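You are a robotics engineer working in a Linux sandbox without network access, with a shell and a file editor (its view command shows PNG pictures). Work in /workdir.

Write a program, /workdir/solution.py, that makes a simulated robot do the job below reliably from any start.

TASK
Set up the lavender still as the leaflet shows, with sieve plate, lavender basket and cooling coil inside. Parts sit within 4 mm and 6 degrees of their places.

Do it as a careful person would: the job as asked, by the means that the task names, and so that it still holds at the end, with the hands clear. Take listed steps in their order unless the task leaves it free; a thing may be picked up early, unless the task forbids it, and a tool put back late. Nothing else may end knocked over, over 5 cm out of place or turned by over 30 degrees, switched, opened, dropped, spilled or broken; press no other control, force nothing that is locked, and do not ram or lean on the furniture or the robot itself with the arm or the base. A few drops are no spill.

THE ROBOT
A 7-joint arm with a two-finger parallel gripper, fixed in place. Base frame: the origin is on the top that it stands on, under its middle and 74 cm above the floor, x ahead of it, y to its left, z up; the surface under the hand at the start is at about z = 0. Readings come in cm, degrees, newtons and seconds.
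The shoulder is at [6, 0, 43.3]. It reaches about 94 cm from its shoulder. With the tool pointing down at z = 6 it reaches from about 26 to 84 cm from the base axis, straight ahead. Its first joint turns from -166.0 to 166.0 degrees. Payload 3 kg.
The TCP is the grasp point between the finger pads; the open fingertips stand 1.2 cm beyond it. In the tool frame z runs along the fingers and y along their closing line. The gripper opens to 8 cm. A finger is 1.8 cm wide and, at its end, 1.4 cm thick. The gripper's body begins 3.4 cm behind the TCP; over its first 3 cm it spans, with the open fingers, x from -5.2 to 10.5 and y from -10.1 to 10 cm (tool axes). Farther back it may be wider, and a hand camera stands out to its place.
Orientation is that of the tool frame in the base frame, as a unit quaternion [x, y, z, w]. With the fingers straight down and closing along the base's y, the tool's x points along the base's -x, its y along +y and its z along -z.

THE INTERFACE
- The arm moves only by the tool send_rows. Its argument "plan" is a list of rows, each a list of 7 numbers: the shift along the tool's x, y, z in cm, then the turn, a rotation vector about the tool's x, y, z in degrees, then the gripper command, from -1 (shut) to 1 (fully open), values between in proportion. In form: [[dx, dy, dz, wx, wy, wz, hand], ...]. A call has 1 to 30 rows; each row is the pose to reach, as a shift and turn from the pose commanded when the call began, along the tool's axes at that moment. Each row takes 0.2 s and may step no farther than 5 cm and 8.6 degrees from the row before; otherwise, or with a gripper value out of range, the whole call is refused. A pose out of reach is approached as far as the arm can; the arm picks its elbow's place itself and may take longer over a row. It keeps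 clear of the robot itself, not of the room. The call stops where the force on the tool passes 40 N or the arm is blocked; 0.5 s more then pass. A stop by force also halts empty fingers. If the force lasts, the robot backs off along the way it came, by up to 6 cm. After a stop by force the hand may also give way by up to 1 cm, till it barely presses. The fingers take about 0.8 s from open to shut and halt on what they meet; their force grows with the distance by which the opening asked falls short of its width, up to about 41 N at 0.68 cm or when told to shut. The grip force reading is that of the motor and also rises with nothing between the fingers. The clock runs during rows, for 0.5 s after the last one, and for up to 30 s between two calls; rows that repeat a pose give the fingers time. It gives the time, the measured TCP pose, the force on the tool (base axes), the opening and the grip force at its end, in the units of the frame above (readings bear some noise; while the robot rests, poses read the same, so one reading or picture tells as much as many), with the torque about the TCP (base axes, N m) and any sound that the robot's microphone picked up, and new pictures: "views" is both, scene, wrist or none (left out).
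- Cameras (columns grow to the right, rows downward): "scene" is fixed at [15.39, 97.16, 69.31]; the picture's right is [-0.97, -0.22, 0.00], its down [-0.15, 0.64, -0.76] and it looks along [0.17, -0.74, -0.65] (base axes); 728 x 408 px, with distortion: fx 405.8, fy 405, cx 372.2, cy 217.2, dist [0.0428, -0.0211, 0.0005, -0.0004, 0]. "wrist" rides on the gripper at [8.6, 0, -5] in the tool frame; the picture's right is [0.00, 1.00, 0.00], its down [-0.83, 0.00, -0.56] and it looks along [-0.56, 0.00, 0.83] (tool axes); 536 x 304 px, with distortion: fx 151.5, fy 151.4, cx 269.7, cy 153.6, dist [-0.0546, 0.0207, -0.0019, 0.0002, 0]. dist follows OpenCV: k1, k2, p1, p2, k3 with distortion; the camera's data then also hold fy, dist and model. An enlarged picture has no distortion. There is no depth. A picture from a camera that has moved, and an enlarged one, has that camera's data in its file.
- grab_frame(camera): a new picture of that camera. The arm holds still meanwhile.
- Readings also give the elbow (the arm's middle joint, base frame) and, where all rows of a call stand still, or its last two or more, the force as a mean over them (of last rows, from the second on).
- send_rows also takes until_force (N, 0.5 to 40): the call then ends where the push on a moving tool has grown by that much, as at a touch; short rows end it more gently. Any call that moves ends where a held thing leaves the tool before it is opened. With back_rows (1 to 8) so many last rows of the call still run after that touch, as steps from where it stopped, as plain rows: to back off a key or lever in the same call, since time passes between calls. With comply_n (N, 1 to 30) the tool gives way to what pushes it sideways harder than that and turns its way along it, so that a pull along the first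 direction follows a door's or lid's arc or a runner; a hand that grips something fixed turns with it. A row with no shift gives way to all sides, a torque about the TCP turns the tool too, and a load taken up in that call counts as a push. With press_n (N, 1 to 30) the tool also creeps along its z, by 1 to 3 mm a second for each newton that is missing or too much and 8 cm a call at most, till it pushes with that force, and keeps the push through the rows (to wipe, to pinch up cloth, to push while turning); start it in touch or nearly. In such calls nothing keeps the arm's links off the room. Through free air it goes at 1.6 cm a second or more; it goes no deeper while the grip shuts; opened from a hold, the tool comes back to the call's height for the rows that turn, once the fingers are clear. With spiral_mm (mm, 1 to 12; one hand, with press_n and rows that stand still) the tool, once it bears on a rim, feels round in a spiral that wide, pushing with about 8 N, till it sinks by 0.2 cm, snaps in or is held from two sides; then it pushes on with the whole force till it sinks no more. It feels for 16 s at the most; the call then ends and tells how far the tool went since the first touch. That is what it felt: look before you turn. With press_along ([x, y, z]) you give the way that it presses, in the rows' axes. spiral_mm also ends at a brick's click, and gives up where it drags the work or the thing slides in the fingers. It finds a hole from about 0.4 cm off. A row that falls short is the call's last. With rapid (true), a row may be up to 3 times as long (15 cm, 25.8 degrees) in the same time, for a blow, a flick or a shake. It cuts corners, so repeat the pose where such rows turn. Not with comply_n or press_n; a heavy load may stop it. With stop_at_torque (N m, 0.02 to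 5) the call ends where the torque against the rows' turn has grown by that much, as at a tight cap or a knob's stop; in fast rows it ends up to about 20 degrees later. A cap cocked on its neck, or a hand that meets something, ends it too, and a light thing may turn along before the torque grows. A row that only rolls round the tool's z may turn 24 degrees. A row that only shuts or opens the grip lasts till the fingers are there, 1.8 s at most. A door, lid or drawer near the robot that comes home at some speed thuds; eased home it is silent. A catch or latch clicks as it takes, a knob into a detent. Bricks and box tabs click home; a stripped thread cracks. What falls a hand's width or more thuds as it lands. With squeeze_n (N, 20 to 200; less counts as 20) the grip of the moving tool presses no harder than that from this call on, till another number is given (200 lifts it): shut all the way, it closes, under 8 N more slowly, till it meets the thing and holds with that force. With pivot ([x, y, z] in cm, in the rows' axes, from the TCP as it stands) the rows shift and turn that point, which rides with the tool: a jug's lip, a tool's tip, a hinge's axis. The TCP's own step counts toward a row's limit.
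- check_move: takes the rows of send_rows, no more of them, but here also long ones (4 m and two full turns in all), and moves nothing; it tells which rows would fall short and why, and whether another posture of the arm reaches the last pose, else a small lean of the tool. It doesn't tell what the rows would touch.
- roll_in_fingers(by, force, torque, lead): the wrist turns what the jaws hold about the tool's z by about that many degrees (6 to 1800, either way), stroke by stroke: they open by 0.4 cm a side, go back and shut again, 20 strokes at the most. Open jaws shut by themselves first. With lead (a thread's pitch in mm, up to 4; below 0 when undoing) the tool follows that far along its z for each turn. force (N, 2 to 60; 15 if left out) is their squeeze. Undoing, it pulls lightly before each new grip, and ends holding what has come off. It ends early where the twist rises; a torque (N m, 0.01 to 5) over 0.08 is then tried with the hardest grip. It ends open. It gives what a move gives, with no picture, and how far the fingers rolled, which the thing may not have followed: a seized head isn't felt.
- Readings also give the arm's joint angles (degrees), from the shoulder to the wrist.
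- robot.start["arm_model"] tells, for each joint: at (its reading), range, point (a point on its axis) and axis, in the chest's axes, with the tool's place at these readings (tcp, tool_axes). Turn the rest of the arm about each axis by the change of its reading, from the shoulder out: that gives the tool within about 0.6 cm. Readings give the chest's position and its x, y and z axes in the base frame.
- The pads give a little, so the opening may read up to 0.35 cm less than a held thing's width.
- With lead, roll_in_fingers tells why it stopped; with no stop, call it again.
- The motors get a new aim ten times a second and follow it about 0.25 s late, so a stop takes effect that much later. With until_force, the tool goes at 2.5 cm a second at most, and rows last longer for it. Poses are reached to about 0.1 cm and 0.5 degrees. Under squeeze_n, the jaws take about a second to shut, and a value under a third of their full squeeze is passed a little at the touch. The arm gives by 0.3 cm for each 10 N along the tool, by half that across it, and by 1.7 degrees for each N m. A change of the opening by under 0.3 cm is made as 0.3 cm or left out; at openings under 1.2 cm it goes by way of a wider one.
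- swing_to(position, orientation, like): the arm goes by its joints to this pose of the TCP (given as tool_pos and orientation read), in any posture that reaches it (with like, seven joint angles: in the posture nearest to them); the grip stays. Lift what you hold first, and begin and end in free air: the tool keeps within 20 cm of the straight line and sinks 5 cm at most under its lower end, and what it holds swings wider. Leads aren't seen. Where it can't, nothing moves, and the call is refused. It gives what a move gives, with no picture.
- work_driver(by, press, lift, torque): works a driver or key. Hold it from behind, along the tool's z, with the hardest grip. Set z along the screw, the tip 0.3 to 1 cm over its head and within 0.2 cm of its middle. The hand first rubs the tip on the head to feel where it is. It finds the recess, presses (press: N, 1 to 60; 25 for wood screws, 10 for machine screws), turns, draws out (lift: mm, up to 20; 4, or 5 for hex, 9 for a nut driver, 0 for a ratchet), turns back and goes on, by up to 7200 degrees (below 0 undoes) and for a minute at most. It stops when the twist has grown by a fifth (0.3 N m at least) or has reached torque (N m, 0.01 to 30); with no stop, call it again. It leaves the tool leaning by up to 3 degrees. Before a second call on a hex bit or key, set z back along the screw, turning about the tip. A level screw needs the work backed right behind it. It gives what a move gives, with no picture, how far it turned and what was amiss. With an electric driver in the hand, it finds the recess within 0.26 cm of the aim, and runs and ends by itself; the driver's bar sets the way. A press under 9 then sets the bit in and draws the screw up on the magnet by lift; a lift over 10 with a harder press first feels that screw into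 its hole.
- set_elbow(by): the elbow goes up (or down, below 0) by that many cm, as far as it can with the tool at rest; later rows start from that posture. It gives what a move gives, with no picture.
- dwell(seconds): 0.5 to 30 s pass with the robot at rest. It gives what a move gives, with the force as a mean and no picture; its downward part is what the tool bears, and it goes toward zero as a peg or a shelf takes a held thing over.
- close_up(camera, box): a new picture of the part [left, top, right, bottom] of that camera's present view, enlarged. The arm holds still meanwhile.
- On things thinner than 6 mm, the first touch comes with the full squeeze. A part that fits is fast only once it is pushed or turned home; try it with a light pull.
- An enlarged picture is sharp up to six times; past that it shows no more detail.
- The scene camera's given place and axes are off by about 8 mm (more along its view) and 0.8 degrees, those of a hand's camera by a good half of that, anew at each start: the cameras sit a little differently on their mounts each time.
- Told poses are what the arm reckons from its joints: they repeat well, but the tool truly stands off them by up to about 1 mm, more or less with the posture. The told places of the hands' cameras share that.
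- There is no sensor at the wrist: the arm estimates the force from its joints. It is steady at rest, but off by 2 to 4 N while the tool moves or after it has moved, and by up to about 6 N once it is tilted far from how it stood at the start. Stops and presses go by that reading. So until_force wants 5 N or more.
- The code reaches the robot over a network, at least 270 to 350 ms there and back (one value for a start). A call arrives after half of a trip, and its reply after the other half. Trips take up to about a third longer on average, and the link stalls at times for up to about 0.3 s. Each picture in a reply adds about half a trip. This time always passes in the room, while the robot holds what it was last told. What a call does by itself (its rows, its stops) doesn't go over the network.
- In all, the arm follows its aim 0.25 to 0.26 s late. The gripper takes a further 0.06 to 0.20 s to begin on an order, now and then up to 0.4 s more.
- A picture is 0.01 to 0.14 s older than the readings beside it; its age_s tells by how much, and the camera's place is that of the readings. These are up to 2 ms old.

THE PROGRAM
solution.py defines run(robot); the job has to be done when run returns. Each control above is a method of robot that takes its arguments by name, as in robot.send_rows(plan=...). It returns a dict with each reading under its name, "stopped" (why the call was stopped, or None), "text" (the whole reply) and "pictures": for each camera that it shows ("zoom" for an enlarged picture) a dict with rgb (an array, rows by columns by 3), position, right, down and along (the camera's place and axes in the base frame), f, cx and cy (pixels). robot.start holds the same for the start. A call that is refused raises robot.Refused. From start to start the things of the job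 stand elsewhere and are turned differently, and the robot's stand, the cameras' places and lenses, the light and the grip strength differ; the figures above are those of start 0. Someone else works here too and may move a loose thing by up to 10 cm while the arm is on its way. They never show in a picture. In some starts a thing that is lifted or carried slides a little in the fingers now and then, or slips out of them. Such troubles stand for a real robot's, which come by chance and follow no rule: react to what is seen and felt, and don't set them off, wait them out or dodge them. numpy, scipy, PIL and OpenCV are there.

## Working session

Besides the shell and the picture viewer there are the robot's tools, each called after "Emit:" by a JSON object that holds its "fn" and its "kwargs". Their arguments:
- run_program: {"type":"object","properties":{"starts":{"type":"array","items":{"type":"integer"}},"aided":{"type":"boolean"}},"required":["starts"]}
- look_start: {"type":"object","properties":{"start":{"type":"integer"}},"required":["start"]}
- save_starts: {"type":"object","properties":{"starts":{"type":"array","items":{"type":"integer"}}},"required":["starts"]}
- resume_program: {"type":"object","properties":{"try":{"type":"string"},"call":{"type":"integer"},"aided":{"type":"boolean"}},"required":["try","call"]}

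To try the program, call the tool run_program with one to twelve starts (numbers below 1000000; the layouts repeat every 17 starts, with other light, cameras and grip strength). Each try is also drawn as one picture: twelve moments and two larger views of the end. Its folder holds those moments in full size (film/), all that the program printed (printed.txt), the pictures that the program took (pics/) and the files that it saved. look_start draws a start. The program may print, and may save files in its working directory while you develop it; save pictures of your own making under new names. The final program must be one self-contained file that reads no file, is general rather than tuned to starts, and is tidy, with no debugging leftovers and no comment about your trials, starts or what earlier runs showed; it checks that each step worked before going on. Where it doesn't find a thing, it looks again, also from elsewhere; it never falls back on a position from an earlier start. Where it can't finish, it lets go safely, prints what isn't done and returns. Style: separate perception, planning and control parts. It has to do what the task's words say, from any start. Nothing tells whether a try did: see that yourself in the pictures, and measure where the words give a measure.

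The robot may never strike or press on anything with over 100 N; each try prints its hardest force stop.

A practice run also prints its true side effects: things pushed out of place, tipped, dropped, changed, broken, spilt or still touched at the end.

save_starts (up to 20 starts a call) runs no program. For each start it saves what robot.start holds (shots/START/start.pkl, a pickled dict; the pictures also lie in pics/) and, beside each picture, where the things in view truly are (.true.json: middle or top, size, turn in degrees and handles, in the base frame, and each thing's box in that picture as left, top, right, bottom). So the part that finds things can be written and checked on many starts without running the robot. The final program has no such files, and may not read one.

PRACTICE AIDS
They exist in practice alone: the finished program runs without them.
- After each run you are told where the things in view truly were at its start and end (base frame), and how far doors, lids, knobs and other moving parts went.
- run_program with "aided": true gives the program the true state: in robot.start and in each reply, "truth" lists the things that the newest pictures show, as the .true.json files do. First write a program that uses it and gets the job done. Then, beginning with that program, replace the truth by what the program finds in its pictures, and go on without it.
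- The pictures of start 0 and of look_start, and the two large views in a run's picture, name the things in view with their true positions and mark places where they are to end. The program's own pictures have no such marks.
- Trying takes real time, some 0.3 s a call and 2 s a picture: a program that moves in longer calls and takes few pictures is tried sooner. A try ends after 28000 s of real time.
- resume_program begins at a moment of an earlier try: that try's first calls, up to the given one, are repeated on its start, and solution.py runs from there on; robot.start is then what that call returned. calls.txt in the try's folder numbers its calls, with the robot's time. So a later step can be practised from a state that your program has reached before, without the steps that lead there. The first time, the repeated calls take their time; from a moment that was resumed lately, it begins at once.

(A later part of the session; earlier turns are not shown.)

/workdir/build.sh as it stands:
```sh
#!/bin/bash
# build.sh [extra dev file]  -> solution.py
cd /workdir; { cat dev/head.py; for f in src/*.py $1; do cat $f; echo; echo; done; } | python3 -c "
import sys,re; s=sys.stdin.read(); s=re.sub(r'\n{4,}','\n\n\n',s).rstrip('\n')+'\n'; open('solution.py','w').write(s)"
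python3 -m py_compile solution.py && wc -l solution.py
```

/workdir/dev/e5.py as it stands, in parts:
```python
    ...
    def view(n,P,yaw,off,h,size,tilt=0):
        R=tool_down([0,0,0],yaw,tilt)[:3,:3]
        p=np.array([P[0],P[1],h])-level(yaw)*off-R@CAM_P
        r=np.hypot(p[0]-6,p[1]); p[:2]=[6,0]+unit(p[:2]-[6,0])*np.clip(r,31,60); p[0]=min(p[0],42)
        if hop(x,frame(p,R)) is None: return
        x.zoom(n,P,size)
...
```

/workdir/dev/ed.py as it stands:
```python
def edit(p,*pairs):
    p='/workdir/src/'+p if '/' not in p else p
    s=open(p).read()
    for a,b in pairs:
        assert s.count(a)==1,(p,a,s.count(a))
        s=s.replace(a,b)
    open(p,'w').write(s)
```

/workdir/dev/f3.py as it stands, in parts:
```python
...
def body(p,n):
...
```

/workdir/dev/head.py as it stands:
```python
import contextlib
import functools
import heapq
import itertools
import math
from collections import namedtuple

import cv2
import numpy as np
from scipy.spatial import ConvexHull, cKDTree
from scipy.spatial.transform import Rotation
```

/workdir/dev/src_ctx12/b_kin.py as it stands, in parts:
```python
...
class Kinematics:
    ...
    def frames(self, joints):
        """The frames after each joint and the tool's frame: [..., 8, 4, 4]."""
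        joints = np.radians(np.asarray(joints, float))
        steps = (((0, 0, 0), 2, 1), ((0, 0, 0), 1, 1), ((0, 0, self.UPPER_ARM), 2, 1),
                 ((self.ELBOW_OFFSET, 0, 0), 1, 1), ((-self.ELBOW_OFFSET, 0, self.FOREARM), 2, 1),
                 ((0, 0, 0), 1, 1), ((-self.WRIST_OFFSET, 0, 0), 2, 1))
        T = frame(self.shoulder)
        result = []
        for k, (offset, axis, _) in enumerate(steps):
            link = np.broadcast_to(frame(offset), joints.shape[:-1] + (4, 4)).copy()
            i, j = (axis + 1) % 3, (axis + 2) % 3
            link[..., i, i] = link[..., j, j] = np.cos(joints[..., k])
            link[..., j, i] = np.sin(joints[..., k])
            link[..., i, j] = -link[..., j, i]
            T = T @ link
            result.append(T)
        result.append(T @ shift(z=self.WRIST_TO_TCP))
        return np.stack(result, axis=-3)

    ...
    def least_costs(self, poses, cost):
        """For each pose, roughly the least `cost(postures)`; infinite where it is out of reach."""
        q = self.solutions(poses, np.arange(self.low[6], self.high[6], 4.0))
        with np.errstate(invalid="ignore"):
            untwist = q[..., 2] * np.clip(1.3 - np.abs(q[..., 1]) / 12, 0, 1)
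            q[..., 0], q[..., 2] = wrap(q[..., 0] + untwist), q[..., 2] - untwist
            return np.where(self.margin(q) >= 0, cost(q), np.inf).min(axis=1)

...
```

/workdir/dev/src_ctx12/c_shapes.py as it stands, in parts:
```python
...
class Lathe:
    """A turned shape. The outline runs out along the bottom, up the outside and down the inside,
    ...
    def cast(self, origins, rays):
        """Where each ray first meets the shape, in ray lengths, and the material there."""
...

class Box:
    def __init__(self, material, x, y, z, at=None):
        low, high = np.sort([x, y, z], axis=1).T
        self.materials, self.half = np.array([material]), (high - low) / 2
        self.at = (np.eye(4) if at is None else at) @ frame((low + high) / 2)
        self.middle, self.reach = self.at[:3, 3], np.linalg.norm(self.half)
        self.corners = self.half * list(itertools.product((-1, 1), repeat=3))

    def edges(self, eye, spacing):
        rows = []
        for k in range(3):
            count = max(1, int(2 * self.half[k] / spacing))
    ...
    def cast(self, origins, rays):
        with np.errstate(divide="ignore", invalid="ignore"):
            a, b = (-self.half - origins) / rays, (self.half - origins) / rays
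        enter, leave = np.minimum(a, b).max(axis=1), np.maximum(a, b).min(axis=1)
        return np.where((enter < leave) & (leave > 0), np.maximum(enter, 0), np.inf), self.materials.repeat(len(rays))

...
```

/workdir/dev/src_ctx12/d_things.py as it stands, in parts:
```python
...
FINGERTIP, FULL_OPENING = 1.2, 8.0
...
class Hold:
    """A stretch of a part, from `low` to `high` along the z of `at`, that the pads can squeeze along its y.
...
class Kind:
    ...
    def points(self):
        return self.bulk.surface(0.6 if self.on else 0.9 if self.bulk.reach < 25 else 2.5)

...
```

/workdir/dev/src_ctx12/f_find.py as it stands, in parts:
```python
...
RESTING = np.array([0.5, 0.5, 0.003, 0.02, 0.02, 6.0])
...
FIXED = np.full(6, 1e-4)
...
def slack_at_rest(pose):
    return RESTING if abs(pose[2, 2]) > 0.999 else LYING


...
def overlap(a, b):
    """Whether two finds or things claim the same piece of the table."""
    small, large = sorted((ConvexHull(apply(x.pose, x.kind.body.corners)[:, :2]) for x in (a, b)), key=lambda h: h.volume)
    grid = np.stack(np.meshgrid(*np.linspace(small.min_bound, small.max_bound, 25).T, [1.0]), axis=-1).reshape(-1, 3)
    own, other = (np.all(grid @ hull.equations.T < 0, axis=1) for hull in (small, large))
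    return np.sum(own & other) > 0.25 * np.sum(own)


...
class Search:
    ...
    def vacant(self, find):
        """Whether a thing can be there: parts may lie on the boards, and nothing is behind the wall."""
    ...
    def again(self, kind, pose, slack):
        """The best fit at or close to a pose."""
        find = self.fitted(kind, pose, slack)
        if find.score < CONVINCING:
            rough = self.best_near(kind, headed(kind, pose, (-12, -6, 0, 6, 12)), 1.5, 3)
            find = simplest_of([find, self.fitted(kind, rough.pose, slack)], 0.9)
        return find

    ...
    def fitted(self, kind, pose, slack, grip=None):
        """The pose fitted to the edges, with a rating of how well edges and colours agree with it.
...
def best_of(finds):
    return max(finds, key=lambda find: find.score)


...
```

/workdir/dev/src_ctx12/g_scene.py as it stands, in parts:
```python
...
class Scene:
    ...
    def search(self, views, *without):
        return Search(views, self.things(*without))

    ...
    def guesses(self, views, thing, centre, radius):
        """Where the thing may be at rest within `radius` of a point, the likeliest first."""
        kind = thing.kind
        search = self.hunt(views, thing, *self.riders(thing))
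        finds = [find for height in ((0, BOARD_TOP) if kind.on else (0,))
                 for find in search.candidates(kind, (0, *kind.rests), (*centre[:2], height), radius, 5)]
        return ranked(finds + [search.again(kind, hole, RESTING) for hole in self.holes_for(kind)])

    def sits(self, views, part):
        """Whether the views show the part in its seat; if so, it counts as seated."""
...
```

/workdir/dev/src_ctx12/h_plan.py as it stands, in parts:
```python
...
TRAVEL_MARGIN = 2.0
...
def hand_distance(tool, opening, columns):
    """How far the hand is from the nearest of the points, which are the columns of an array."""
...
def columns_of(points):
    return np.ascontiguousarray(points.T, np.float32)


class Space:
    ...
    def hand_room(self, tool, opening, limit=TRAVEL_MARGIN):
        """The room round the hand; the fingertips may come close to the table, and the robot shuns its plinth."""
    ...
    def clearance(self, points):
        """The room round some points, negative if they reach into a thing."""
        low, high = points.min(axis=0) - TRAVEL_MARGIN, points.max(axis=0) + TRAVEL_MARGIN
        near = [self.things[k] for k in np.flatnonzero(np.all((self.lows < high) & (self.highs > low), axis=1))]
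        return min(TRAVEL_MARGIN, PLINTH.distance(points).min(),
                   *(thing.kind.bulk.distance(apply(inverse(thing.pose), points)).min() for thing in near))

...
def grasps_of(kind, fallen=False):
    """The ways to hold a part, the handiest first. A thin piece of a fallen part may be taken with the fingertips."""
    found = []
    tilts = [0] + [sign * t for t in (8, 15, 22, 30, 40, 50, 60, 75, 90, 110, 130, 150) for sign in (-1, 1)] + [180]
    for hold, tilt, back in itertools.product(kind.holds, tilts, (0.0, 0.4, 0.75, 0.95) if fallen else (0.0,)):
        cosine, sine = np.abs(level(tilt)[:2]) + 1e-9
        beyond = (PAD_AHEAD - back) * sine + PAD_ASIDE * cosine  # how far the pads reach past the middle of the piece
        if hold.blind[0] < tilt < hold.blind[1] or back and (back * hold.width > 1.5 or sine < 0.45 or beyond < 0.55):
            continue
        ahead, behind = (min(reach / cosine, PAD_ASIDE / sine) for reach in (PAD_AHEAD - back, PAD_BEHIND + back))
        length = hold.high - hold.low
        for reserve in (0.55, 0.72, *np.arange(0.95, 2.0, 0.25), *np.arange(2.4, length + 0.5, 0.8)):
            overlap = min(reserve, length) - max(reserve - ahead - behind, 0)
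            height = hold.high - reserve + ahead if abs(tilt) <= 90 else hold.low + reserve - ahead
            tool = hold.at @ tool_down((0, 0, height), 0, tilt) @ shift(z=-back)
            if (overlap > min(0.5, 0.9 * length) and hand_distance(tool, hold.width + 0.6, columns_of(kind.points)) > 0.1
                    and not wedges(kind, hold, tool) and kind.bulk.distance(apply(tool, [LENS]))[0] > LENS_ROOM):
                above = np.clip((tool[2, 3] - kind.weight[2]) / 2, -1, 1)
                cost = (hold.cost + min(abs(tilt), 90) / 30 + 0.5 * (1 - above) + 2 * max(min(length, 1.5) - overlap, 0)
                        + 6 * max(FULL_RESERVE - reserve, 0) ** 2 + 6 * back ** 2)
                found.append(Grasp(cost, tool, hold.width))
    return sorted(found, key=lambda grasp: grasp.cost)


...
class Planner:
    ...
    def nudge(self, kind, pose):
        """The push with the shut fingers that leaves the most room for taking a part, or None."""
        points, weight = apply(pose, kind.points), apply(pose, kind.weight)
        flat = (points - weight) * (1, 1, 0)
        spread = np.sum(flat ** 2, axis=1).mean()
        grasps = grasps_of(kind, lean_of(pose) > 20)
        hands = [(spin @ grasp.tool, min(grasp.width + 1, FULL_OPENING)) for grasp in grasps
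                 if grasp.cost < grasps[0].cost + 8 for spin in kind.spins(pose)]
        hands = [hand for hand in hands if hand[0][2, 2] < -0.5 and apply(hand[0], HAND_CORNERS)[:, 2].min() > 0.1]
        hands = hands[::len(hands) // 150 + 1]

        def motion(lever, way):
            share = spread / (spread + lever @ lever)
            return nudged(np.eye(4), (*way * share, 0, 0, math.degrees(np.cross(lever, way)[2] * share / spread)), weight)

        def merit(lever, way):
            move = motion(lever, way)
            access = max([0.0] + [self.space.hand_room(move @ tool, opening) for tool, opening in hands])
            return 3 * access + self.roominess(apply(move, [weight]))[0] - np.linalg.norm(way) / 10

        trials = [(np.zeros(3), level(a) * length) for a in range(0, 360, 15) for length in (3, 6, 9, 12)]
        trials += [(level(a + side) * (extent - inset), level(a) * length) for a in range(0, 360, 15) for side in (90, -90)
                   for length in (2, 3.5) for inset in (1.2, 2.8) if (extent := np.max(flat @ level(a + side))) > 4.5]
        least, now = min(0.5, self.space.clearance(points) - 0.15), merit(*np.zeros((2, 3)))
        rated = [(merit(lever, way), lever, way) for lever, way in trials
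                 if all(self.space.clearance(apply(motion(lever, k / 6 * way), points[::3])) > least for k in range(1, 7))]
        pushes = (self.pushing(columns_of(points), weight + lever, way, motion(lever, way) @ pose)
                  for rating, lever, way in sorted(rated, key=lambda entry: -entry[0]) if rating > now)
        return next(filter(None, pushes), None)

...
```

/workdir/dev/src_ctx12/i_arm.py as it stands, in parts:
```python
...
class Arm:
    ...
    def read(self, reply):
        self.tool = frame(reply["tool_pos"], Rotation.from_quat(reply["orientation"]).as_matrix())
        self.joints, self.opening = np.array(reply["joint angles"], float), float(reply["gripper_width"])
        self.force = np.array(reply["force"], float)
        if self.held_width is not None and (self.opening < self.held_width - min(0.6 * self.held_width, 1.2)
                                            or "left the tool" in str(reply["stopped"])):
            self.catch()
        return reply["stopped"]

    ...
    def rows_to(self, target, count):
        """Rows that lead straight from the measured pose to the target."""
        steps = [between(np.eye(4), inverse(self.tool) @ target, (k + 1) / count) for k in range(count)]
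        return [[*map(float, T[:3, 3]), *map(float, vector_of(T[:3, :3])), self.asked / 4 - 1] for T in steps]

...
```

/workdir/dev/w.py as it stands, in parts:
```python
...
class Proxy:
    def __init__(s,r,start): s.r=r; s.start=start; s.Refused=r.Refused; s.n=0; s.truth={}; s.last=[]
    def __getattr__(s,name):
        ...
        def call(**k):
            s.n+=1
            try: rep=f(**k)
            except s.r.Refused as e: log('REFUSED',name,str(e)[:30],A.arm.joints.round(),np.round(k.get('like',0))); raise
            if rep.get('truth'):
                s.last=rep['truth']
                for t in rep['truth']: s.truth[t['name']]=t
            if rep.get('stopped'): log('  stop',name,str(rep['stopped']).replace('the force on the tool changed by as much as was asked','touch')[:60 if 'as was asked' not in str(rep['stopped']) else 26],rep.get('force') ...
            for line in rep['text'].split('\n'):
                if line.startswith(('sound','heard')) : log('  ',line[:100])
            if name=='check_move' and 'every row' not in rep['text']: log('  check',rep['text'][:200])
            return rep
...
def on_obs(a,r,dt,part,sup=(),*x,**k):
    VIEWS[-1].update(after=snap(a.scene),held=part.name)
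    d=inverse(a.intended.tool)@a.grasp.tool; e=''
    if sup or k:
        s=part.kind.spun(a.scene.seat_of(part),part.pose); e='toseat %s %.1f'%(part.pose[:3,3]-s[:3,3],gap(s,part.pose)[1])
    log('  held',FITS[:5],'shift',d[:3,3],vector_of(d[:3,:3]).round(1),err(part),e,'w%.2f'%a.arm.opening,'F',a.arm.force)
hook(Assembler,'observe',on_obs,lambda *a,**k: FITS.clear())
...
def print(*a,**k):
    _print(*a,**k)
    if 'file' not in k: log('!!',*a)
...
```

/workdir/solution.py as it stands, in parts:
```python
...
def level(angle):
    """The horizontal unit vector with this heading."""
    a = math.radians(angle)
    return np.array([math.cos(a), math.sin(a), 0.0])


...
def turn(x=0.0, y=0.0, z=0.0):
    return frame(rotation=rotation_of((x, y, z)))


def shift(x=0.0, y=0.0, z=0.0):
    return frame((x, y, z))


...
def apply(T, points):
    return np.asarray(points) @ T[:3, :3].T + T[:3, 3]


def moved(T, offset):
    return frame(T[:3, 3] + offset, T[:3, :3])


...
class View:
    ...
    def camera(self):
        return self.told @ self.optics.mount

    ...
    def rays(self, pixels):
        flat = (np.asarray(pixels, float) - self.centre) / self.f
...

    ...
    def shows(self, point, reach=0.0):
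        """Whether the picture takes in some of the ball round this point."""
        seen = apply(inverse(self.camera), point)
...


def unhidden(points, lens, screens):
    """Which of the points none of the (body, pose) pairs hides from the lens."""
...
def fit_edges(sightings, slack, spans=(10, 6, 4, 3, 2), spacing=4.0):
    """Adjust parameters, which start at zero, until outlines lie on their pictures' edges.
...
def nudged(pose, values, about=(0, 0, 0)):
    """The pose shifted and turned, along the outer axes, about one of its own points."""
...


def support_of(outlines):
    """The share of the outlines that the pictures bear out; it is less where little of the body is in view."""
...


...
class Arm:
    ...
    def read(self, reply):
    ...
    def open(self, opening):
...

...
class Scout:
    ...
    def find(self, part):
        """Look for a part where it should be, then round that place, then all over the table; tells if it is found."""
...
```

```bash
cd /workdir && cat src/g_scene.py
```

```text
# ======================================================================
# Perception: what stands where on the table
# ======================================================================

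class Optics:
    """What is learnt about the hand camera: the colour balance, and how it truly sits on its mount."""

    def __init__(self):
        self.gain, self.mount = np.ones(3), np.eye(4)

    def balance(self, views):
        """Take the commonest colour near the robot, the table's, for a neutral grey."""
        ground = np.array([level(a) * r for a in range(-70, 71, 2) for r in range(22, 56, 2)])
        colours = []
        for view in views:
            pixels = view.pixels(ground)
            column, row = pixels[view.within(pixels)].astype(int).T
            colours.append(view.rgb[row, column].astype(float))
        colours = np.concatenate(colours)
        self.gain = TABLE_GREY / np.median(colours[np.ptp(colours, axis=1) < 0.25 * colours.max(axis=1)], axis=0)

    def calibrate(self, views, stand, screens):
        """Fit the mount and the stand's pose together."""
        sights = [(view, screens_before(view, stand.middle, STAND.body.reach, screens))
                  for view in views if view.shows(stand.middle, 12)]

        def sightings(values):
            mount, pose = self.mount @ nudged(np.eye(4), values[6:]), nudged(stand.pose, values[:6])
            return [(view, view.told @ mount, STAND.body, pose, hiding) for view, hiding in sights]

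        values, outlines = fit_edges(sightings, [*RESTING, *[0.5] * 3, *[0.4] * 3], (16, 10, 6, 4, 3, 2))
        self.mount, stand.pose = self.mount @ nudged(np.eye(4), values[6:]), nudged(stand.pose, values[:6])
        return support_of(outlines)


class Scene:
    """The stand, the parts and the other things, as last seen."""

    def __init__(self, optics):
        self.optics, self.stand, self.others = optics, Thing(STAND), []
        self.parts = [Thing(kind) for kind in PARTS]
        self.table = None  # the sides of a piece of the floor plan that is known to be table
        self.named = {thing.name: thing for thing in [self.stand, *self.parts]}

    def things(self, *without):
        return [t for t in [self.stand, *self.parts, *self.others] if t.pose is not None and t not in without]

    def search(self, views, *without):
        return Search(views, self.things(*without))

    def hunt(self, views, *without):
        """A search for things whose place is not known, which is harder to convince."""
        return Search(views, self.things(*without), all_round_support)

    def missing(self):
        return [thing for thing in [self.stand, *self.parts] if thing.pose is None]

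    def unseated(self):
        return [part for part in self.parts if not part.seated]

    def bears(self, thing):
        """Whether a seated part stands on the thing."""
        return any(part.seated and thing in self.supports(part) for part in self.parts)

    def has(self, kind):
        return any(thing.kind is kind for thing in self.others)

    def loose_near(self, part, radius):
        """The other things round a part that somebody might have moved."""
        return [thing for thing in self.things(part) if not thing.seated and thing.kind not in (LEAFLET, WALL)
                and np.linalg.norm((thing.middle - part.middle)[:2]) < radius]

    def riders(self, thing):
        """The parts that stand on a board."""
        return [part for part in self.things(thing) if part.kind.on and ground_under(part.middle, [thing])]

    def move(self, thing, pose):
        for part in self.riders(thing):
            part.pose = pose @ inverse(thing.pose) @ part.pose
        thing.pose = pose

    def holes_for(self, kind):
        return [t.pose @ kind.stowed for t in self.others if t.kind is PARTS_BOARD and kind.stowed is not None]

    def supports(self, part):
        """The things that a seated part stands on."""
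        return [self.named[name] for name in (part.kind.on, *(["cooling coil"] if part.name == "swan neck" else []))]

    def seat_of(self, part):
        """Where the part belongs, going by the things that it stands on."""
        first, *second = self.supports(part)
        seat = first.pose @ part.kind.seat
        if second:
            high, low = apply(first.pose, SOCKETS[0]), apply(second[0].pose, SOCKETS[1])
            seat = frame([*(high + low)[:2] / 2, seat[2, 3]]) @ turn(z=heading(low - high)) @ shift(-NECK_SPAN / 2)
        return seat

    def depth_of(self, part):
        """How far the part has to rise to come out of the seat or the hole that it is in."""
        places = [(hole, HOLE_DEPTH) for hole in self.holes_for(part.kind)] + [(self.seat_of(part), part.kind.depth)]
        return max([depth for pose, depth in places if np.linalg.norm(part.middle - apply(pose, part.kind.body.middle))
                    < 1.5 + depth / 2] + [0.0])

    def refit(self, views, thing):
        """Take the thing's pose from the views if they bear it out; gives their rating."""
        search = self.search(views, thing)
        find = search.either_end(search.again(thing.kind, thing.pose, slack_at_rest(thing.pose)))
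        if find.score > PLAUSIBLE:
            thing.pose = find.pose
        return find.score

    def touch_up(self, views, thing):
        """Correct the pose of a thing that has not moved; tells whether the views show it."""
        find = self.search(views, thing).fitted(thing.kind, thing.pose, SEATED)
        if find.score > FAINT:
            thing.pose = find.pose
        return find.score > FAINT

    def refresh(self, views, things):
        """Check those of the things that are well in view, and follow any that has left its place."""
        for thing in things:
            search = self.search(views, thing)
            if search.share_in_view(thing.kind, thing.pose) > 0.6:
                find = search.again(thing.kind, thing.pose, slack_at_rest(thing.pose))
                if find.score < FAINT:
                    self.follow(views, thing)
                elif find.score > CONVINCING and not thing.kind.alike(thing.pose, find.pose, 0.3, 3):
                    self.move(thing, find.pose)

    def follow(self, views, thing):
        """Look for a thing round the place where it was; tells whether it is found."""
        for guess in self.guesses(views, thing, thing.middle, 14.0)[:1]:
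            if guess.score > telling(thing.kind):
                self.move(thing, guess.pose)
                return True
        return False

    def guesses(self, views, thing, centre, radius):
        """Where the thing may be at rest within `radius` of a point, the likeliest first."""
        kind = thing.kind
        search = self.hunt(views, thing, *self.riders(thing))
        finds = [find for height in ((0, BOARD_TOP) if kind.on else (0,))
                 for find in search.candidates(kind, (0, *kind.rests), (*centre[:2], height), radius, 5)]
        return ranked(finds + [search.again(kind, hole, RESTING) for hole in self.holes_for(kind)])

    def sits(self, views, part):
        """Whether the views show the part in its seat; if so, it counts as seated."""
        search, kind = self.search(views, part), part.kind
        seat = kind.spun(self.seat_of(part), part.pose)
        find = simplest_of([search.fitted(kind, seat, RESTING), search.again(kind, seat, LOOSE)], 0.75)
        off = middle_of(find) - apply(seat, kind.body.middle)
        part.seated = find.score > PLAUSIBLE - 0.05 and abs(off[2]) < 0.3 and kind.alike(seat, find.pose, 0.5, 4)
        if part.seated:
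            part.pose = frame([*find.pose[:2, 3], seat[2, 3]]) @ turn(z=heading(find.pose[:3, 0]))
        return part.seated

    def examine(self, views, part):
        """Find a part, however it lies, in close views of its place; tells whether it is there."""
        search, kind = self.hunt(views, part), part.kind
        if self.depth_of(part) == kind.depth and self.sits(views, part):
            return True
        rest = best_of([search.again(kind, part.pose, slack_at_rest(part.pose)), *self.guesses(views, part, part.middle, 5)])
        rest = best_of([rest, *self.guesses(views, part, middle_of(rest), 5)])
        finds = [rest, search.again(kind, rest.pose, LOOSE), search.again(kind, part.pose, LOOSE)]
        if best_of(finds).score < telling(kind) + FAINT:
            points = [part.middle, middle_of(rest)][:2 if rest.score > 0.1 else 1]
            finds += [search.tumbled(kind, point + UP) for point in points]
        find = search.either_end(simplest_of(finds, 0.8))
        if find.score < telling(kind) or search.intrudes(find):
            return False
        part.pose = find.pose
        return True

    def survey(self, views):
        """Find whatever is still missing in views from above."""
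        if self.stand.pose is None:
            self.stand.pose = next((f.pose for f in self.search(views).candidates(STAND, (0,), radius=70, count=2)
                                    if f.score > 0.2), None)
            if self.stand.pose is None:
                return
            self.optics.calibrate(views, self.stand, self.search(views, self.stand).screens)
        self.find_parts_board(views)
        self.find_leaflet(views)
        self.find_small_things(views)
        self.mark_table()

    def mark_table(self):
        """The table reaches at least from the robot's foot to every thing of the job."""
        spots = [thing.middle for thing in self.things() if thing.kind not in (WALL, PLANT, PHIAL)] + [np.zeros(3)]
        self.table = ConvexHull([(spot + 3 * level(a))[:2] for spot in spots for a in range(0, 360, 45)]).equations

    def find_parts_board(self, views):
        """The swan neck stands in this board, and tells it from other boards."""
        neck, search = self.named["swan neck"], self.search(views)
        if neck.pose is None:
            pairs = [(board, search.fitted(neck.kind, board.pose @ neck.kind.stowed, RESTING / 2))
                     for find in search.candidates(PARTS_BOARD, (0,)) for half_turn in (0, 180)
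                     for board in [search.fitted(PARTS_BOARD, nudged(find.pose, (0, 0, 0, 0, 0, half_turn),
                                                                     PARTS_BOARD.body.middle), RESTING)]]
            for board, found in sorted(pairs, key=lambda pair: -pair[0].score - pair[1].score)[:1]:
                if min(board.score, found.score) > PLAUSIBLE:
                    neck.pose = found.pose
                    self.others.append(Thing(PARTS_BOARD, board.pose))

    def find_leaflet(self, views):
        if not self.has(LEAFLET):
            for find in self.search(views).facing_robot(LEAFLET, 100)[:1]:
                if find.score > CONVINCING:
                    self.others += [Thing(LEAFLET, find.pose), Thing(WALL, find.pose)]

    def find_small_things(self, views):
        """Give each piece of the table to the kind that matches it best; parts may also lie on their sides."""
        kinds = [part.kind for part in self.missing() if part.name != "swan neck"]
        search = self.search(views)
        finds = [find for kind in kinds for find in search.candidates(kind, (0,))]
        finds += [search.fitted(kind, pose, RESTING / 2) for kind in kinds for pose in self.holes_for(kind)]
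        finds += [find for kind in (PLANT, PHIAL) for find in search.candidates(kind, (0,), radius=112, count=5)]
        sure = assigned(finds, CONVINCING)
        search = Search(views, self.things() + sure)
        for kind in kinds:
            if not any(find.kind is kind for find in sure):
                finds += search.candidates(kind, kind.rests)
        for find in assigned(finds, PLAUSIBLE):
            if find.kind.on:
                self.named[find.kind.name].pose = find.pose
            else:
                self.others.append(Thing(find.kind, find.pose))


def assigned(finds, least):
    """The best finds that leave each other room, one for each part."""
    taken = []
    for find in ranked(finds):
        if find.score > least and not any(find.kind.on and other.kind is find.kind or overlap(find, other) for other in taken):
            taken.append(find)
    return taken
```

```bash
cd /workdir && ./build.sh && python3 - <<'E'
import ast,re,collections
src=open('solution.py').read(); t=ast.parse(src)
words=collections.Counter(re.findall(r'[A-Za-z_]\w*',re.sub(r'""".*?"""|#.*?\n','\n',src,flags=re.S)))
for n in ast.walk(t):
    if isinstance(n,(ast.FunctionDef,ast.ClassDef)) and words[n.name]<2 and not n.name.startswith('__'): print('def',n.name)
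    if isinstance(n,ast.Name) and isinstance(n.ctx,ast.Store) and words[n.id]<2: print('var',n.id,n.lineno)
loads=set(n.attr for n in ast.walk(t) if isinstance(n,ast.Attribute) and isinstance(n.ctx,ast.Load))
for n in ast.walk(t):
    if isinstance(n,ast.Attribute) and isinstance(n.ctx,ast.Store) and n.attr not in loads: print('attr',n.attr,n.lineno)
    if isinstance(n,ast.FunctionDef):
        used={m.id for m in ast.walk(n) if isinstance(m,ast.Name) and isinstance(m.ctx,ast.Load)}
        for a in n.args.args:
            if a.arg not in used and a.arg!='self': print('arg',n.name,a.arg)
        for m in ast.walk(n):
            if isinstance(m,ast.Name) and isinstance(m.ctx,ast.Store) and m.id not in used and m.id!='_': print('local',n.name,m.id)
print(collections.Counter(min(len(l)//5*5,135) for l in src.split('\n') if len(l)>115))
E
awk 'length>120{print FILENAME":"FNR": "length}' src/*.py | wc -l; which pyflakes flake8 pylint black ruff
```

```text
2576 solution.py
def run
attr force 2014
Counter({115: 53, 120: 30, 125: 8, 130: 2})
26
which: no pyflakes in (/usr/local/sbin:/usr/local/bin:/usr/sbin:/usr/bin:/sbin:/bin)
which: no flake8 in (/usr/local/sbin:/usr/local/bin:/usr/sbin:/usr/bin:/sbin:/bin)
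which: no pylint in (/usr/local/sbin:/usr/local/bin:/usr/sbin:/usr/bin:/sbin:/bin)
which: no black in (/usr/local/sbin:/usr/local/bin:/usr/sbin:/usr/bin:/sbin:/bin)
which: no ruff in (/usr/local/sbin:/usr/local/bin:/usr/sbin:/usr/bin:/sbin:/bin)
```

```bash
cd /workdir && awk 'length>120{print FILENAME":"FNR": "$0}' src/*.py; cat dev/ed.py; grep -n "calibrate" src/*.py dev/w.py; grep -n "\.force" dev/w.py | cut -c1-80
```

```text
src/c_shapes.py:143:         faces = [np.meshgrid(*[axis[[0, -1]] if k == flat else axis for k, axis in enumerate(axes)]) for flat in range(3)]
src/d_things.py:143:     return ([Hold(1.28, -0.3, 0.3, shift(7.0, 0, 7.6) @ turn(x=roll) @ turn(z=flip - slope * level(roll)[1]), abs(roll) / 25)
src/d_things.py:165:          Body(Lathe(STEEL, (0, 0), (2.35, 0), (2.5, 0.15), (2.5, 0.3), (0.59, 0.3), (0.59, 2.28), (0.5, 2.4), (0, 2.4))),
src/f_find.py:64:     small, large = sorted((ConvexHull(apply(x.pose, x.kind.body.corners)[:, :2]) for x in (a, b)), key=lambda h: h.volume)
src/f_find.py:226:             if len(found) < count and all(np.linalg.norm(middle - other) > half / 2 for other in seen) and self.vacant(find):
src/f_find.py:239:             shares.append(np.mean([view.shows(point) for point in points] & unhidden(points, view.camera[:3, 3], screens)))
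src/f_find.py:266:                 reach, materials = find.kind.body.cast(apply(back, view.camera[:3, 3]), view.rays(pixels) @ back[:3, :3].T)
src/f_find.py:298:         rough = best_of([self.fitted(find.kind, find.pose @ turn(z=a), FIXED) for a in sorted(range(-21, 22, 3), key=abs)])
src/g_scene.py:162:         rest = best_of([search.again(kind, part.pose, slack_at_rest(part.pose)), *self.guesses(views, part, part.middle, 5)])
src/g_scene.py:234:         if find.score > least and not any(find.kind.on and other.kind is find.kind or overlap(find, other) for other in taken):
src/h_plan.py:22: # The tool's pose where a push begins; its way; the offset and posture from which it comes; the part's likely pose after it.
src/h_plan.py:122:             if (overlap > min(0.5, 0.9 * length) and hand_distance(tool, hold.width + 0.6, columns_of(kind.points)) > 0.1
src/h_plan.py:182:         efforts = np.maximum(*(self.kinematics.least_costs(shift(z=rise) @ tools, self.effort) for rise in (0, depth + 2)))
src/h_plan.py:226:             offsets = [*np.linspace(0 * mouth, mouth, int(np.linalg.norm(mouth)) + 2)[1:], *np.outer(range(1, 20), way) + mouth]
src/h_plan.py:274:         beside = [np.minimum(self.space.tree.query(spots * (1, 1, 0) + UP * z)[0], most) for z, most in ((1, 9), (8, 14), (17, 14))]
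src/h_plan.py:281:         The more upright, the better; the more `rounds` it has been parked, the worse to leave it tilted as it was `found`."""
src/h_plan.py:315:             return nudged(np.eye(4), (*way * share, 0, 0, math.degrees(np.cross(lever, way)[2] * share / spread)), weight)
src/h_plan.py:323:         trials += [(level(a + side) * (extent - inset), level(a) * length) for a in range(0, 360, 15) for side in (90, -90)
src/h_plan.py:327:                  if all(self.space.clearance(apply(motion(lever, k / 6 * way), points[::3])) > least for k in range(1, 7))]
src/h_plan.py:357:         """An offset from which the hand can come down to push, past the part's points, and by which it can leave; or None."""
src/h_plan.py:361:             if (self.space.hand_room(tools[2], FULL_OPENING) >= TRAVEL_MARGIN and self.space.hand_room(tools[3], FULL_OPENING) > 1
src/h_plan.py:362:                     and all(hand_distance(moved(tool, share * above), 0, own) > 0.25 for share in np.linspace(0, 0.5, 16))
src/h_plan.py:392:         self.space, self.kinematics, self.joints, self.opening, self.load = space, space.kinematics, joints, opening, load
src/i_arm.py:62:             if self.read(self.robot.send_rows(plan=self.rows_to(target, count)[:self.MOST_ROWS], views="none", **guard)):
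src/i_arm.py:110:         """Let go of something of this width. Fingers that end at another opening may press on a rim from within: ease them."""
src/k_job.py:35:         """Seat a part; after a mishap, look what has become of it and try anew, unless an earlier part needs seeing to."""
def edit(p,*pairs):
    p='/workdir/src/'+p if '/' not in p else p
    s=open(p).read()
    for a,b in pairs:
        assert s.count(a)==1,(p,a,s.count(a))
        s=s.replace(a,b)
    open(p,'w').write(s)
src/g_scene.py:22:    def calibrate(self, views, stand, screens):
src/g_scene.py:181:            self.optics.calibrate(views, self.stand, self.search(views, self.stand).screens)
src/j_scout.py:58:        self.scene.optics.calibrate(views + self.views_round([stand], (30, 20, 30, 20)), stand, search.screens)
60:    log('  held',FITS[:5],'shift',d[:3,3],vector_of(d[:3,:3]).round(1),err(pa
```

```bash
cd /workdir/dev && cat > head.py <<'E'
"""Sets up the lavender still as its leaflet shows.

The hand camera surveys the table, and every thing is found by fitting its known shape to the edges and colours in the
pictures. Then, part by part: plan a grasp that suits both the place where the part lies and its seat; look again and
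take it; measure how it sits in the fingers and where its seat is; lower it till it bears; let go and see that it sits.
A part that has been moved or has slipped is looked for and taken anew. One that cannot be gripped fitly is first put
down elsewhere or pushed clear. At the end the whole still is looked over.

Sections: helpers and models, perception, planning, control.
"""

import contextlib
import functools
import heapq
import itertools
import math
from collections import namedtuple

import cv2
import numpy as np
from scipy.spatial import ConvexHull, cKDTree
from scipy.spatial.transform import Rotation


E
python3 - <<'E'
from ed import edit
edit('b_kin.py',
("""        steps = (((0, 0, 0), 2, 1), ((0, 0, 0), 1, 1), ((0, 0, self.UPPER_ARM), 2, 1),
                 ((self.ELBOW_OFFSET, 0, 0), 1, 1), ((-self.ELBOW_OFFSET, 0, self.FOREARM), 2, 1),
                 ((0, 0, 0), 1, 1), ((-self.WRIST_OFFSET, 0, 0), 2, 1))
""","""        offsets = ((0, 0, 0), (0, 0, 0), (0, 0, self.UPPER_ARM), (self.ELBOW_OFFSET, 0, 0),
                   (-self.ELBOW_OFFSET, 0, self.FOREARM), (0, 0, 0), (-self.WRIST_OFFSET, 0, 0))
"""),
("for k, (offset, axis, _) in enumerate(steps):","for k, offset in enumerate(offsets):"),
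("            i, j = (axis + 1) % 3, (axis + 2) % 3\n","            i, j = (2, 0) if k % 2 else (0, 1)  # the joints turn about z and y by turns\n"))
edit('c_shapes.py',
("""        faces = [np.meshgrid(*[axis[[0, -1]] if k == flat else axis for k, axis in enumerate(axes)]) for flat in range(3)]
""","""        faces = [np.meshgrid(*[axis[[0, -1]] if k == flat else axis for k, axis in enumerate(axes)])
                 for flat in range(3)]
"""),
("class Box:\n",'class Box:\n    """A box that spans these ranges of x, y and z in the frame `at`. Its methods are those of a Lathe."""\n\n'))
edit('d_things.py',
("""    return ([Hold(1.28, -0.3, 0.3, shift(7.0, 0, 7.6) @ turn(x=roll) @ turn(z=flip - slope * level(roll)[1]), abs(roll) / 25)
             for flip in (0, 180) for roll in rolls] + [Hold(1.8, 8.5, 10.1, turn(z=side), 3) for side in (-90, 90)])
""","""    on_tube = [Hold(1.28, -0.3, 0.3, shift(7.0, 0, 7.6) @ turn(x=roll) @ turn(z=flip - slope * level(roll)[1]),
                    abs(roll) / 25) for flip in (0, 180) for roll in rolls]
    return on_tube + [Hold(1.8, 8.5, 10.1, turn(z=side), 3) for side in (-90, 90)]
"""),
("(0.59, 2.28), (0.5, 2.4), (0, 2.4))),","(0.59, 2.28), (0.5, 2.4),\n                    (0, 2.4))),"))
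edit('f_find.py',
("""    small, large = sorted((ConvexHull(apply(x.pose, x.kind.body.corners)[:, :2]) for x in (a, b)), key=lambda h: h.volume)
""","""    hulls = [ConvexHull(apply(x.pose, x.kind.body.corners)[:, :2]) for x in (a, b)]
    small, large = sorted(hulls, key=lambda hull: hull.volume)
"""),
("""            if len(found) < count and all(np.linalg.norm(middle - other) > half / 2 for other in seen) and self.vacant(find):
""","""            apart = all(np.linalg.norm(middle - other) > half / 2 for other in seen)
            if len(found) < count and apart and self.vacant(find):
"""),
("""            shares.append(np.mean([view.shows(point) for point in points] & unhidden(points, view.camera[:3, 3], screens)))
""","""            framed = [view.shows(point) for point in points]
            shares.append(np.mean(framed & unhidden(points, view.camera[:3, 3], screens)))
"""),
("""                reach, materials = find.kind.body.cast(apply(back, view.camera[:3, 3]), view.rays(pixels) @ back[:3, :3].T)
""","""                eye, rays = apply(back, view.camera[:3, 3]), view.rays(pixels) @ back[:3, :3].T
                reach, materials = find.kind.body.cast(eye, rays)
"""),
("""        rough = best_of([self.fitted(find.kind, find.pose @ turn(z=a), FIXED) for a in sorted(range(-21, 22, 3), key=abs)])
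""","""        turns = sorted(range(-21, 22, 3), key=abs)
        rough = best_of([self.fitted(find.kind, find.pose @ turn(z=a), FIXED) for a in turns])
"""))
edit('g_scene.py',
("""        rest = best_of([search.again(kind, part.pose, slack_at_rest(part.pose)), *self.guesses(views, part, part.middle, 5)])
""","""        rest = search.again(kind, part.pose, slack_at_rest(part.pose))
        rest = best_of([rest, *self.guesses(views, part, part.middle, 5)])
"""),
("""        if find.score > least and not any(find.kind.on and other.kind is find.kind or overlap(find, other) for other in taken):
""","""        clashes = (find.kind.on and other.kind is find.kind or overlap(find, other) for other in taken)
        if find.score > least and not any(clashes):
"""),
("values, outlines = fit_edges(sightings, [*RESTING,","values, _ = fit_edges(sightings, [*RESTING,"),
("        return support_of(outlines)\n\n\nclass Scene","\n\nclass Scene"))
edit('h_plan.py',
("# The tool's pose where a push begins; its way; the offset and posture from which it comes; the part's likely pose after it.",
 "# The tool's pose where a push begins; its way; the offset and posture that it comes from; the part's pose after it."),
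("""            if (overlap > min(0.5, 0.9 * length) and hand_distance(tool, hold.width + 0.6, columns_of(kind.points)) > 0.1
""","""            if (overlap > min(0.5, 0.9 * length) and hand_distance(tool, hold.width + 0.6, own) > 0.1
"""),
('''fingertips."""
    found = []
''','''fingertips."""
    found, own = [], columns_of(kind.points)
'''),
("""        efforts = np.maximum(*(self.kinematics.least_costs(shift(z=rise) @ tools, self.effort) for rise in (0, depth + 2)))
""","""        efforts = np.maximum(*(self.kinematics.least_costs(shift(z=rise) @ tools, self.effort)
                               for rise in (0, depth + 2)))
"""),
("""            offsets = [*np.linspace(0 * mouth, mouth, int(np.linalg.norm(mouth)) + 2)[1:], *np.outer(range(1, 20), way) + mouth]
            tightest, loaded = 1.2, None
            for offset in offsets:
""","""            to_mouth = np.linspace(0 * mouth, mouth, int(np.linalg.norm(mouth)) + 2)[1:]
            tightest, loaded = 1.2, None
            for offset in [*to_mouth, *np.outer(range(1, 20), way) + mouth]:
"""),
("""[0], most) for z, most in ((1, 9), (8, 14), (17, 14))]
""","""[0], most)
                  for z, most in ((1, 9), (8, 14), (17, 14))]
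"""),
('''        The more upright, the better; the more `rounds` it has been parked, the worse to leave it tilted as it was `found`."""
''','''        The more upright, the better; the more `rounds` it has been parked, the worse to leave it tilted as `found`."""
'''),
("""            return nudged(np.eye(4), (*way * share, 0, 0, math.degrees(np.cross(lever, way)[2] * share / spread)), weight)
""","""            spin = math.degrees(np.cross(lever, way)[2] * share / spread)
            return nudged(np.eye(4), (*way * share, 0, 0, spin), weight)
"""),
("""        trials += [(level(a + side) * (extent - inset), level(a) * length) for a in range(0, 360, 15) for side in (90, -90)
                   for length in (2, 3.5) for inset in (1.2, 2.8) if (extent := np.max(flat @ level(a + side))) > 4.5]
""","""        trials += [(level(a + side) * (extent - inset), level(a) * length)
                   for a, side, length, inset in itertools.product(range(0, 360, 15), (90, -90), (2, 3.5), (1.2, 2.8))
                   if (extent := np.max(flat @ level(a + side))) > 4.5]
"""),
("""        rated = [(merit(lever, way), lever, way) for lever, way in trials
                 if all(self.space.clearance(apply(motion(lever, k / 6 * way), points[::3])) > least for k in range(1, 7))]
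""","""        rated = [(merit(lever, way), lever, way) for lever, way in trials if tightest(lever, way) > least]
"""),
("""        trials = [(np.zeros(3), level(a) * length)""","""        def tightest(lever, way):
            return min(self.space.clearance(apply(motion(lever, k / 6 * way), points[::3])) for k in range(1, 7))

        trials = [(np.zeros(3), level(a) * length)"""),
('''        """An offset from which the hand can come down to push, past the part's points, and by which it can leave; or None."""
''','''        """An offset from which the hand can come down past the part's points to push, and leave again; or None."""
'''),
("""            if (self.space.hand_room(tools[2], FULL_OPENING) >= TRAVEL_MARGIN and self.space.hand_room(tools[3], FULL_OPENING) > 1
                    and all(hand_distance(moved(tool, share * above), 0, own) > 0.25 for share in np.linspace(0, 0.5, 16))
""","""            descent = (moved(tool, share * above) for share in np.linspace(0, 0.5, 16))
            if (self.space.hand_room(tools[2], FULL_OPENING) >= TRAVEL_MARGIN
                    and self.space.hand_room(tools[3], FULL_OPENING) > 1
                    and all(hand_distance(there, 0, own) > 0.25 for there in descent)
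"""),
("""        self.space, self.kinematics, self.joints, self.opening, self.load = space, space.kinematics, joints, opening, load
""","""        self.space, self.kinematics = space, space.kinematics
        self.joints, self.opening, self.load = joints, opening, load
"""))
edit('i_arm.py',
("""            if self.read(self.robot.send_rows(plan=self.rows_to(target, count)[:self.MOST_ROWS], views="none", **guard)):
""","""            rows = self.rows_to(target, count)[:self.MOST_ROWS]
            if self.read(self.robot.send_rows(plan=rows, views="none", **guard)):
"""),
('''"""Let go of something of this width. Fingers that end at another opening may press on a rim from within: ease them."""''',
 '''"""Let go of something of this width. Fingers that halt short may press on a rim from within: ease them."""'''),
("""        self.force = np.array(reply["force"], float)
""",""))
edit('k_job.py',
('''"""Seat a part; after a mishap, look what has become of it and try anew, unless an earlier part needs seeing to."""''',
 '''"""Seat a part; after a mishap, find it and try anew, unless an earlier part needs seeing to first."""'''))
edit('/workdir/dev/w.py',("'F',a.arm.force)","'F',PX.force)"),("s.truth={}; s.last=[]","s.truth={}; s.last=[]; s.force=None"),("            if rep.get('truth'):","            s.force=rep.get('force',s.force)\n            if rep.get('truth'):"))
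E
cd .. && ./build.sh && awk 'length>120{print FILENAME":"FNR": "$0}' solution.py; cat dev/p6.py; cat dev/sum.sh
```

```text
2607 solution.py
"""p6.py layout.. : the whole job planned offline; prints what is out of the ordinary"""
from p1 import *
K=Kinematics(START)
def job(s,sc,verbose=False):
    q=np.array(START['joint angles'],float); out=[]; T0=time.time()
    class Sc:
        failed=[]
        def planner(s,*w): return Planner(K,sc.things(*w),sc.table,q)
    A=Assembler.__new__(Assembler); A.scene=sc; A.scout=Sc(); A.parked=[]
    for part in sc.parts:
        if part.seated: continue
        k=part.kind; seat=sc.seat_of(part); name=k.name.split()[-1]
        for step in range(5):
            plan=A.plan(part)
            if plan is None:
                push=A.scout.planner(part).nudge(k,part.pose); out.append(name+(' nudge%s t%.0f'%(push.way.round(1),tilt_of(push.tool)) if push else ' NOWAY'))
                if not push: break
                part.pose=push.outcome; continue
            v=A.scout.planner(part).placing(k,[Goal(seat,k.depth)],plan.grasp); ok=v is not None
            if not ok: v=A.scout.planner(part).placing(k,A.parking(A.scout.planner(part),part),plan.grasp); A.parked.append(part)
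            if v is None: out.append(name+' NOPARK'); break
            if not ok or plan.cost>16 or plan.pick.opening-plan.grasp.width<.7 and plan.pick.opening<8 or verbose: out.append('%s %s c%.0f gap%.1f'%(name,'seat' if ok else 'park',plan.cost,plan.pick.opening-plan.grasp.width))
            part.pose=v.pose; q=v.joints
            if ok: break
        else: out.append(name+' NOEND')
        part.pose=seat; part.seated=True
    print(s,'%.0fs'%(time.time()-T0),' | '.join(out),flush=True)
if __name__=='__main__':
    for s in map(int,sys.argv[1:]): job(s,world(s))
#!/bin/bash
# sum.sh RUN [START] : the notable lines of a run's log
for d in /workdir/runs/$(printf %03d $1)_start$2*; do echo "## $(basename $d)"; grep -E '!!|FOLLOW|MOVED|EXAMINE|GUESSES|FEEL|NUDGE|NOPLAN|OPENING|NOT SITS|FIND|PARK|REFUSED|check|posture off|sound|heard|survey' $d/log.txt | cut -c1-170; tail -1 $d/log.txt | cut -c1-12; done
```

```bash
cd /workdir/dev && head -20 p1.py | cut -c1-200; OMP_NUM_THREADS=1 timeout 500 python3 p6.py 3 12
```

```text
from vv import *
START=pickle.load(open('/workdir/shots/0/start.pkl','rb'))
def world(s):
    sc=scene_of(pickle.load(open(f'/workdir/dev/w{s}.pkl','rb'))['things'])
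    if s==1: sc.named['funnel'].pose=shift(18,-78.8)
    sc.mark_table()
    return sc
def tilt_of(T): return angle_between(T[:3,2],-UP)
if __name__=='__main__':
  K=Kinematics(START); D={}
  for s in map(int,sys.argv[1:]):
    sc=world(s); q=np.array(START['joint angles'],float); out=[]; T0=time.time()
    for part in sc.parts:
      for attempt in range(4):
        t0=time.time(); k=part.kind; g=sc.seat_of(part); depth=sc.depth_of(part); P=Planner(K,sc.things(part),sc.table,q); tag=''
        plan=P.transfer(k,part.pose,depth,[Goal(g,k.depth)])
        if plan is None or not attempt and P.regrasp_pays(k,plan,[Goal(g,k.depth)]):
            other=P.transfer(k,part.pose,depth,P.parking(k,[h for h in sc.holes_for(k) if gap(h,part.pose)[0]>2],part.middle))
            if other: tag='PARK '; plan=other
        t1=time.time()
3 115s coil nudge[0.  4.2 0. ] t26
12 81s coil nudge[2.1 3.6 0. ] t13 | coil park c8 gap2.0
```

```bash
cd /workdir && ./build.sh && grep -n "open(\|pickle\|/workdir\|truth" solution.py | grep -v "arm.open\|self.open\|def open" ; tail -12 solution.py; cp solution.py dev/final_a.py
```

```text
2607 solution.py
            self.back_out()
            self.arm.slide(moved(self.arm.tool, UP * 6.0))


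def run(robot):
    assembler = Assembler(robot)
    try:
        assembler.assemble()
    except (Trouble, robot.Refused) as trouble:
        print(f"Stopped: {trouble}.")
    undone = [part.name for part in assembler.scene.unseated()]
    print(f"Not in place: {', '.join(undone)}." if undone else "The still is set up.")
```

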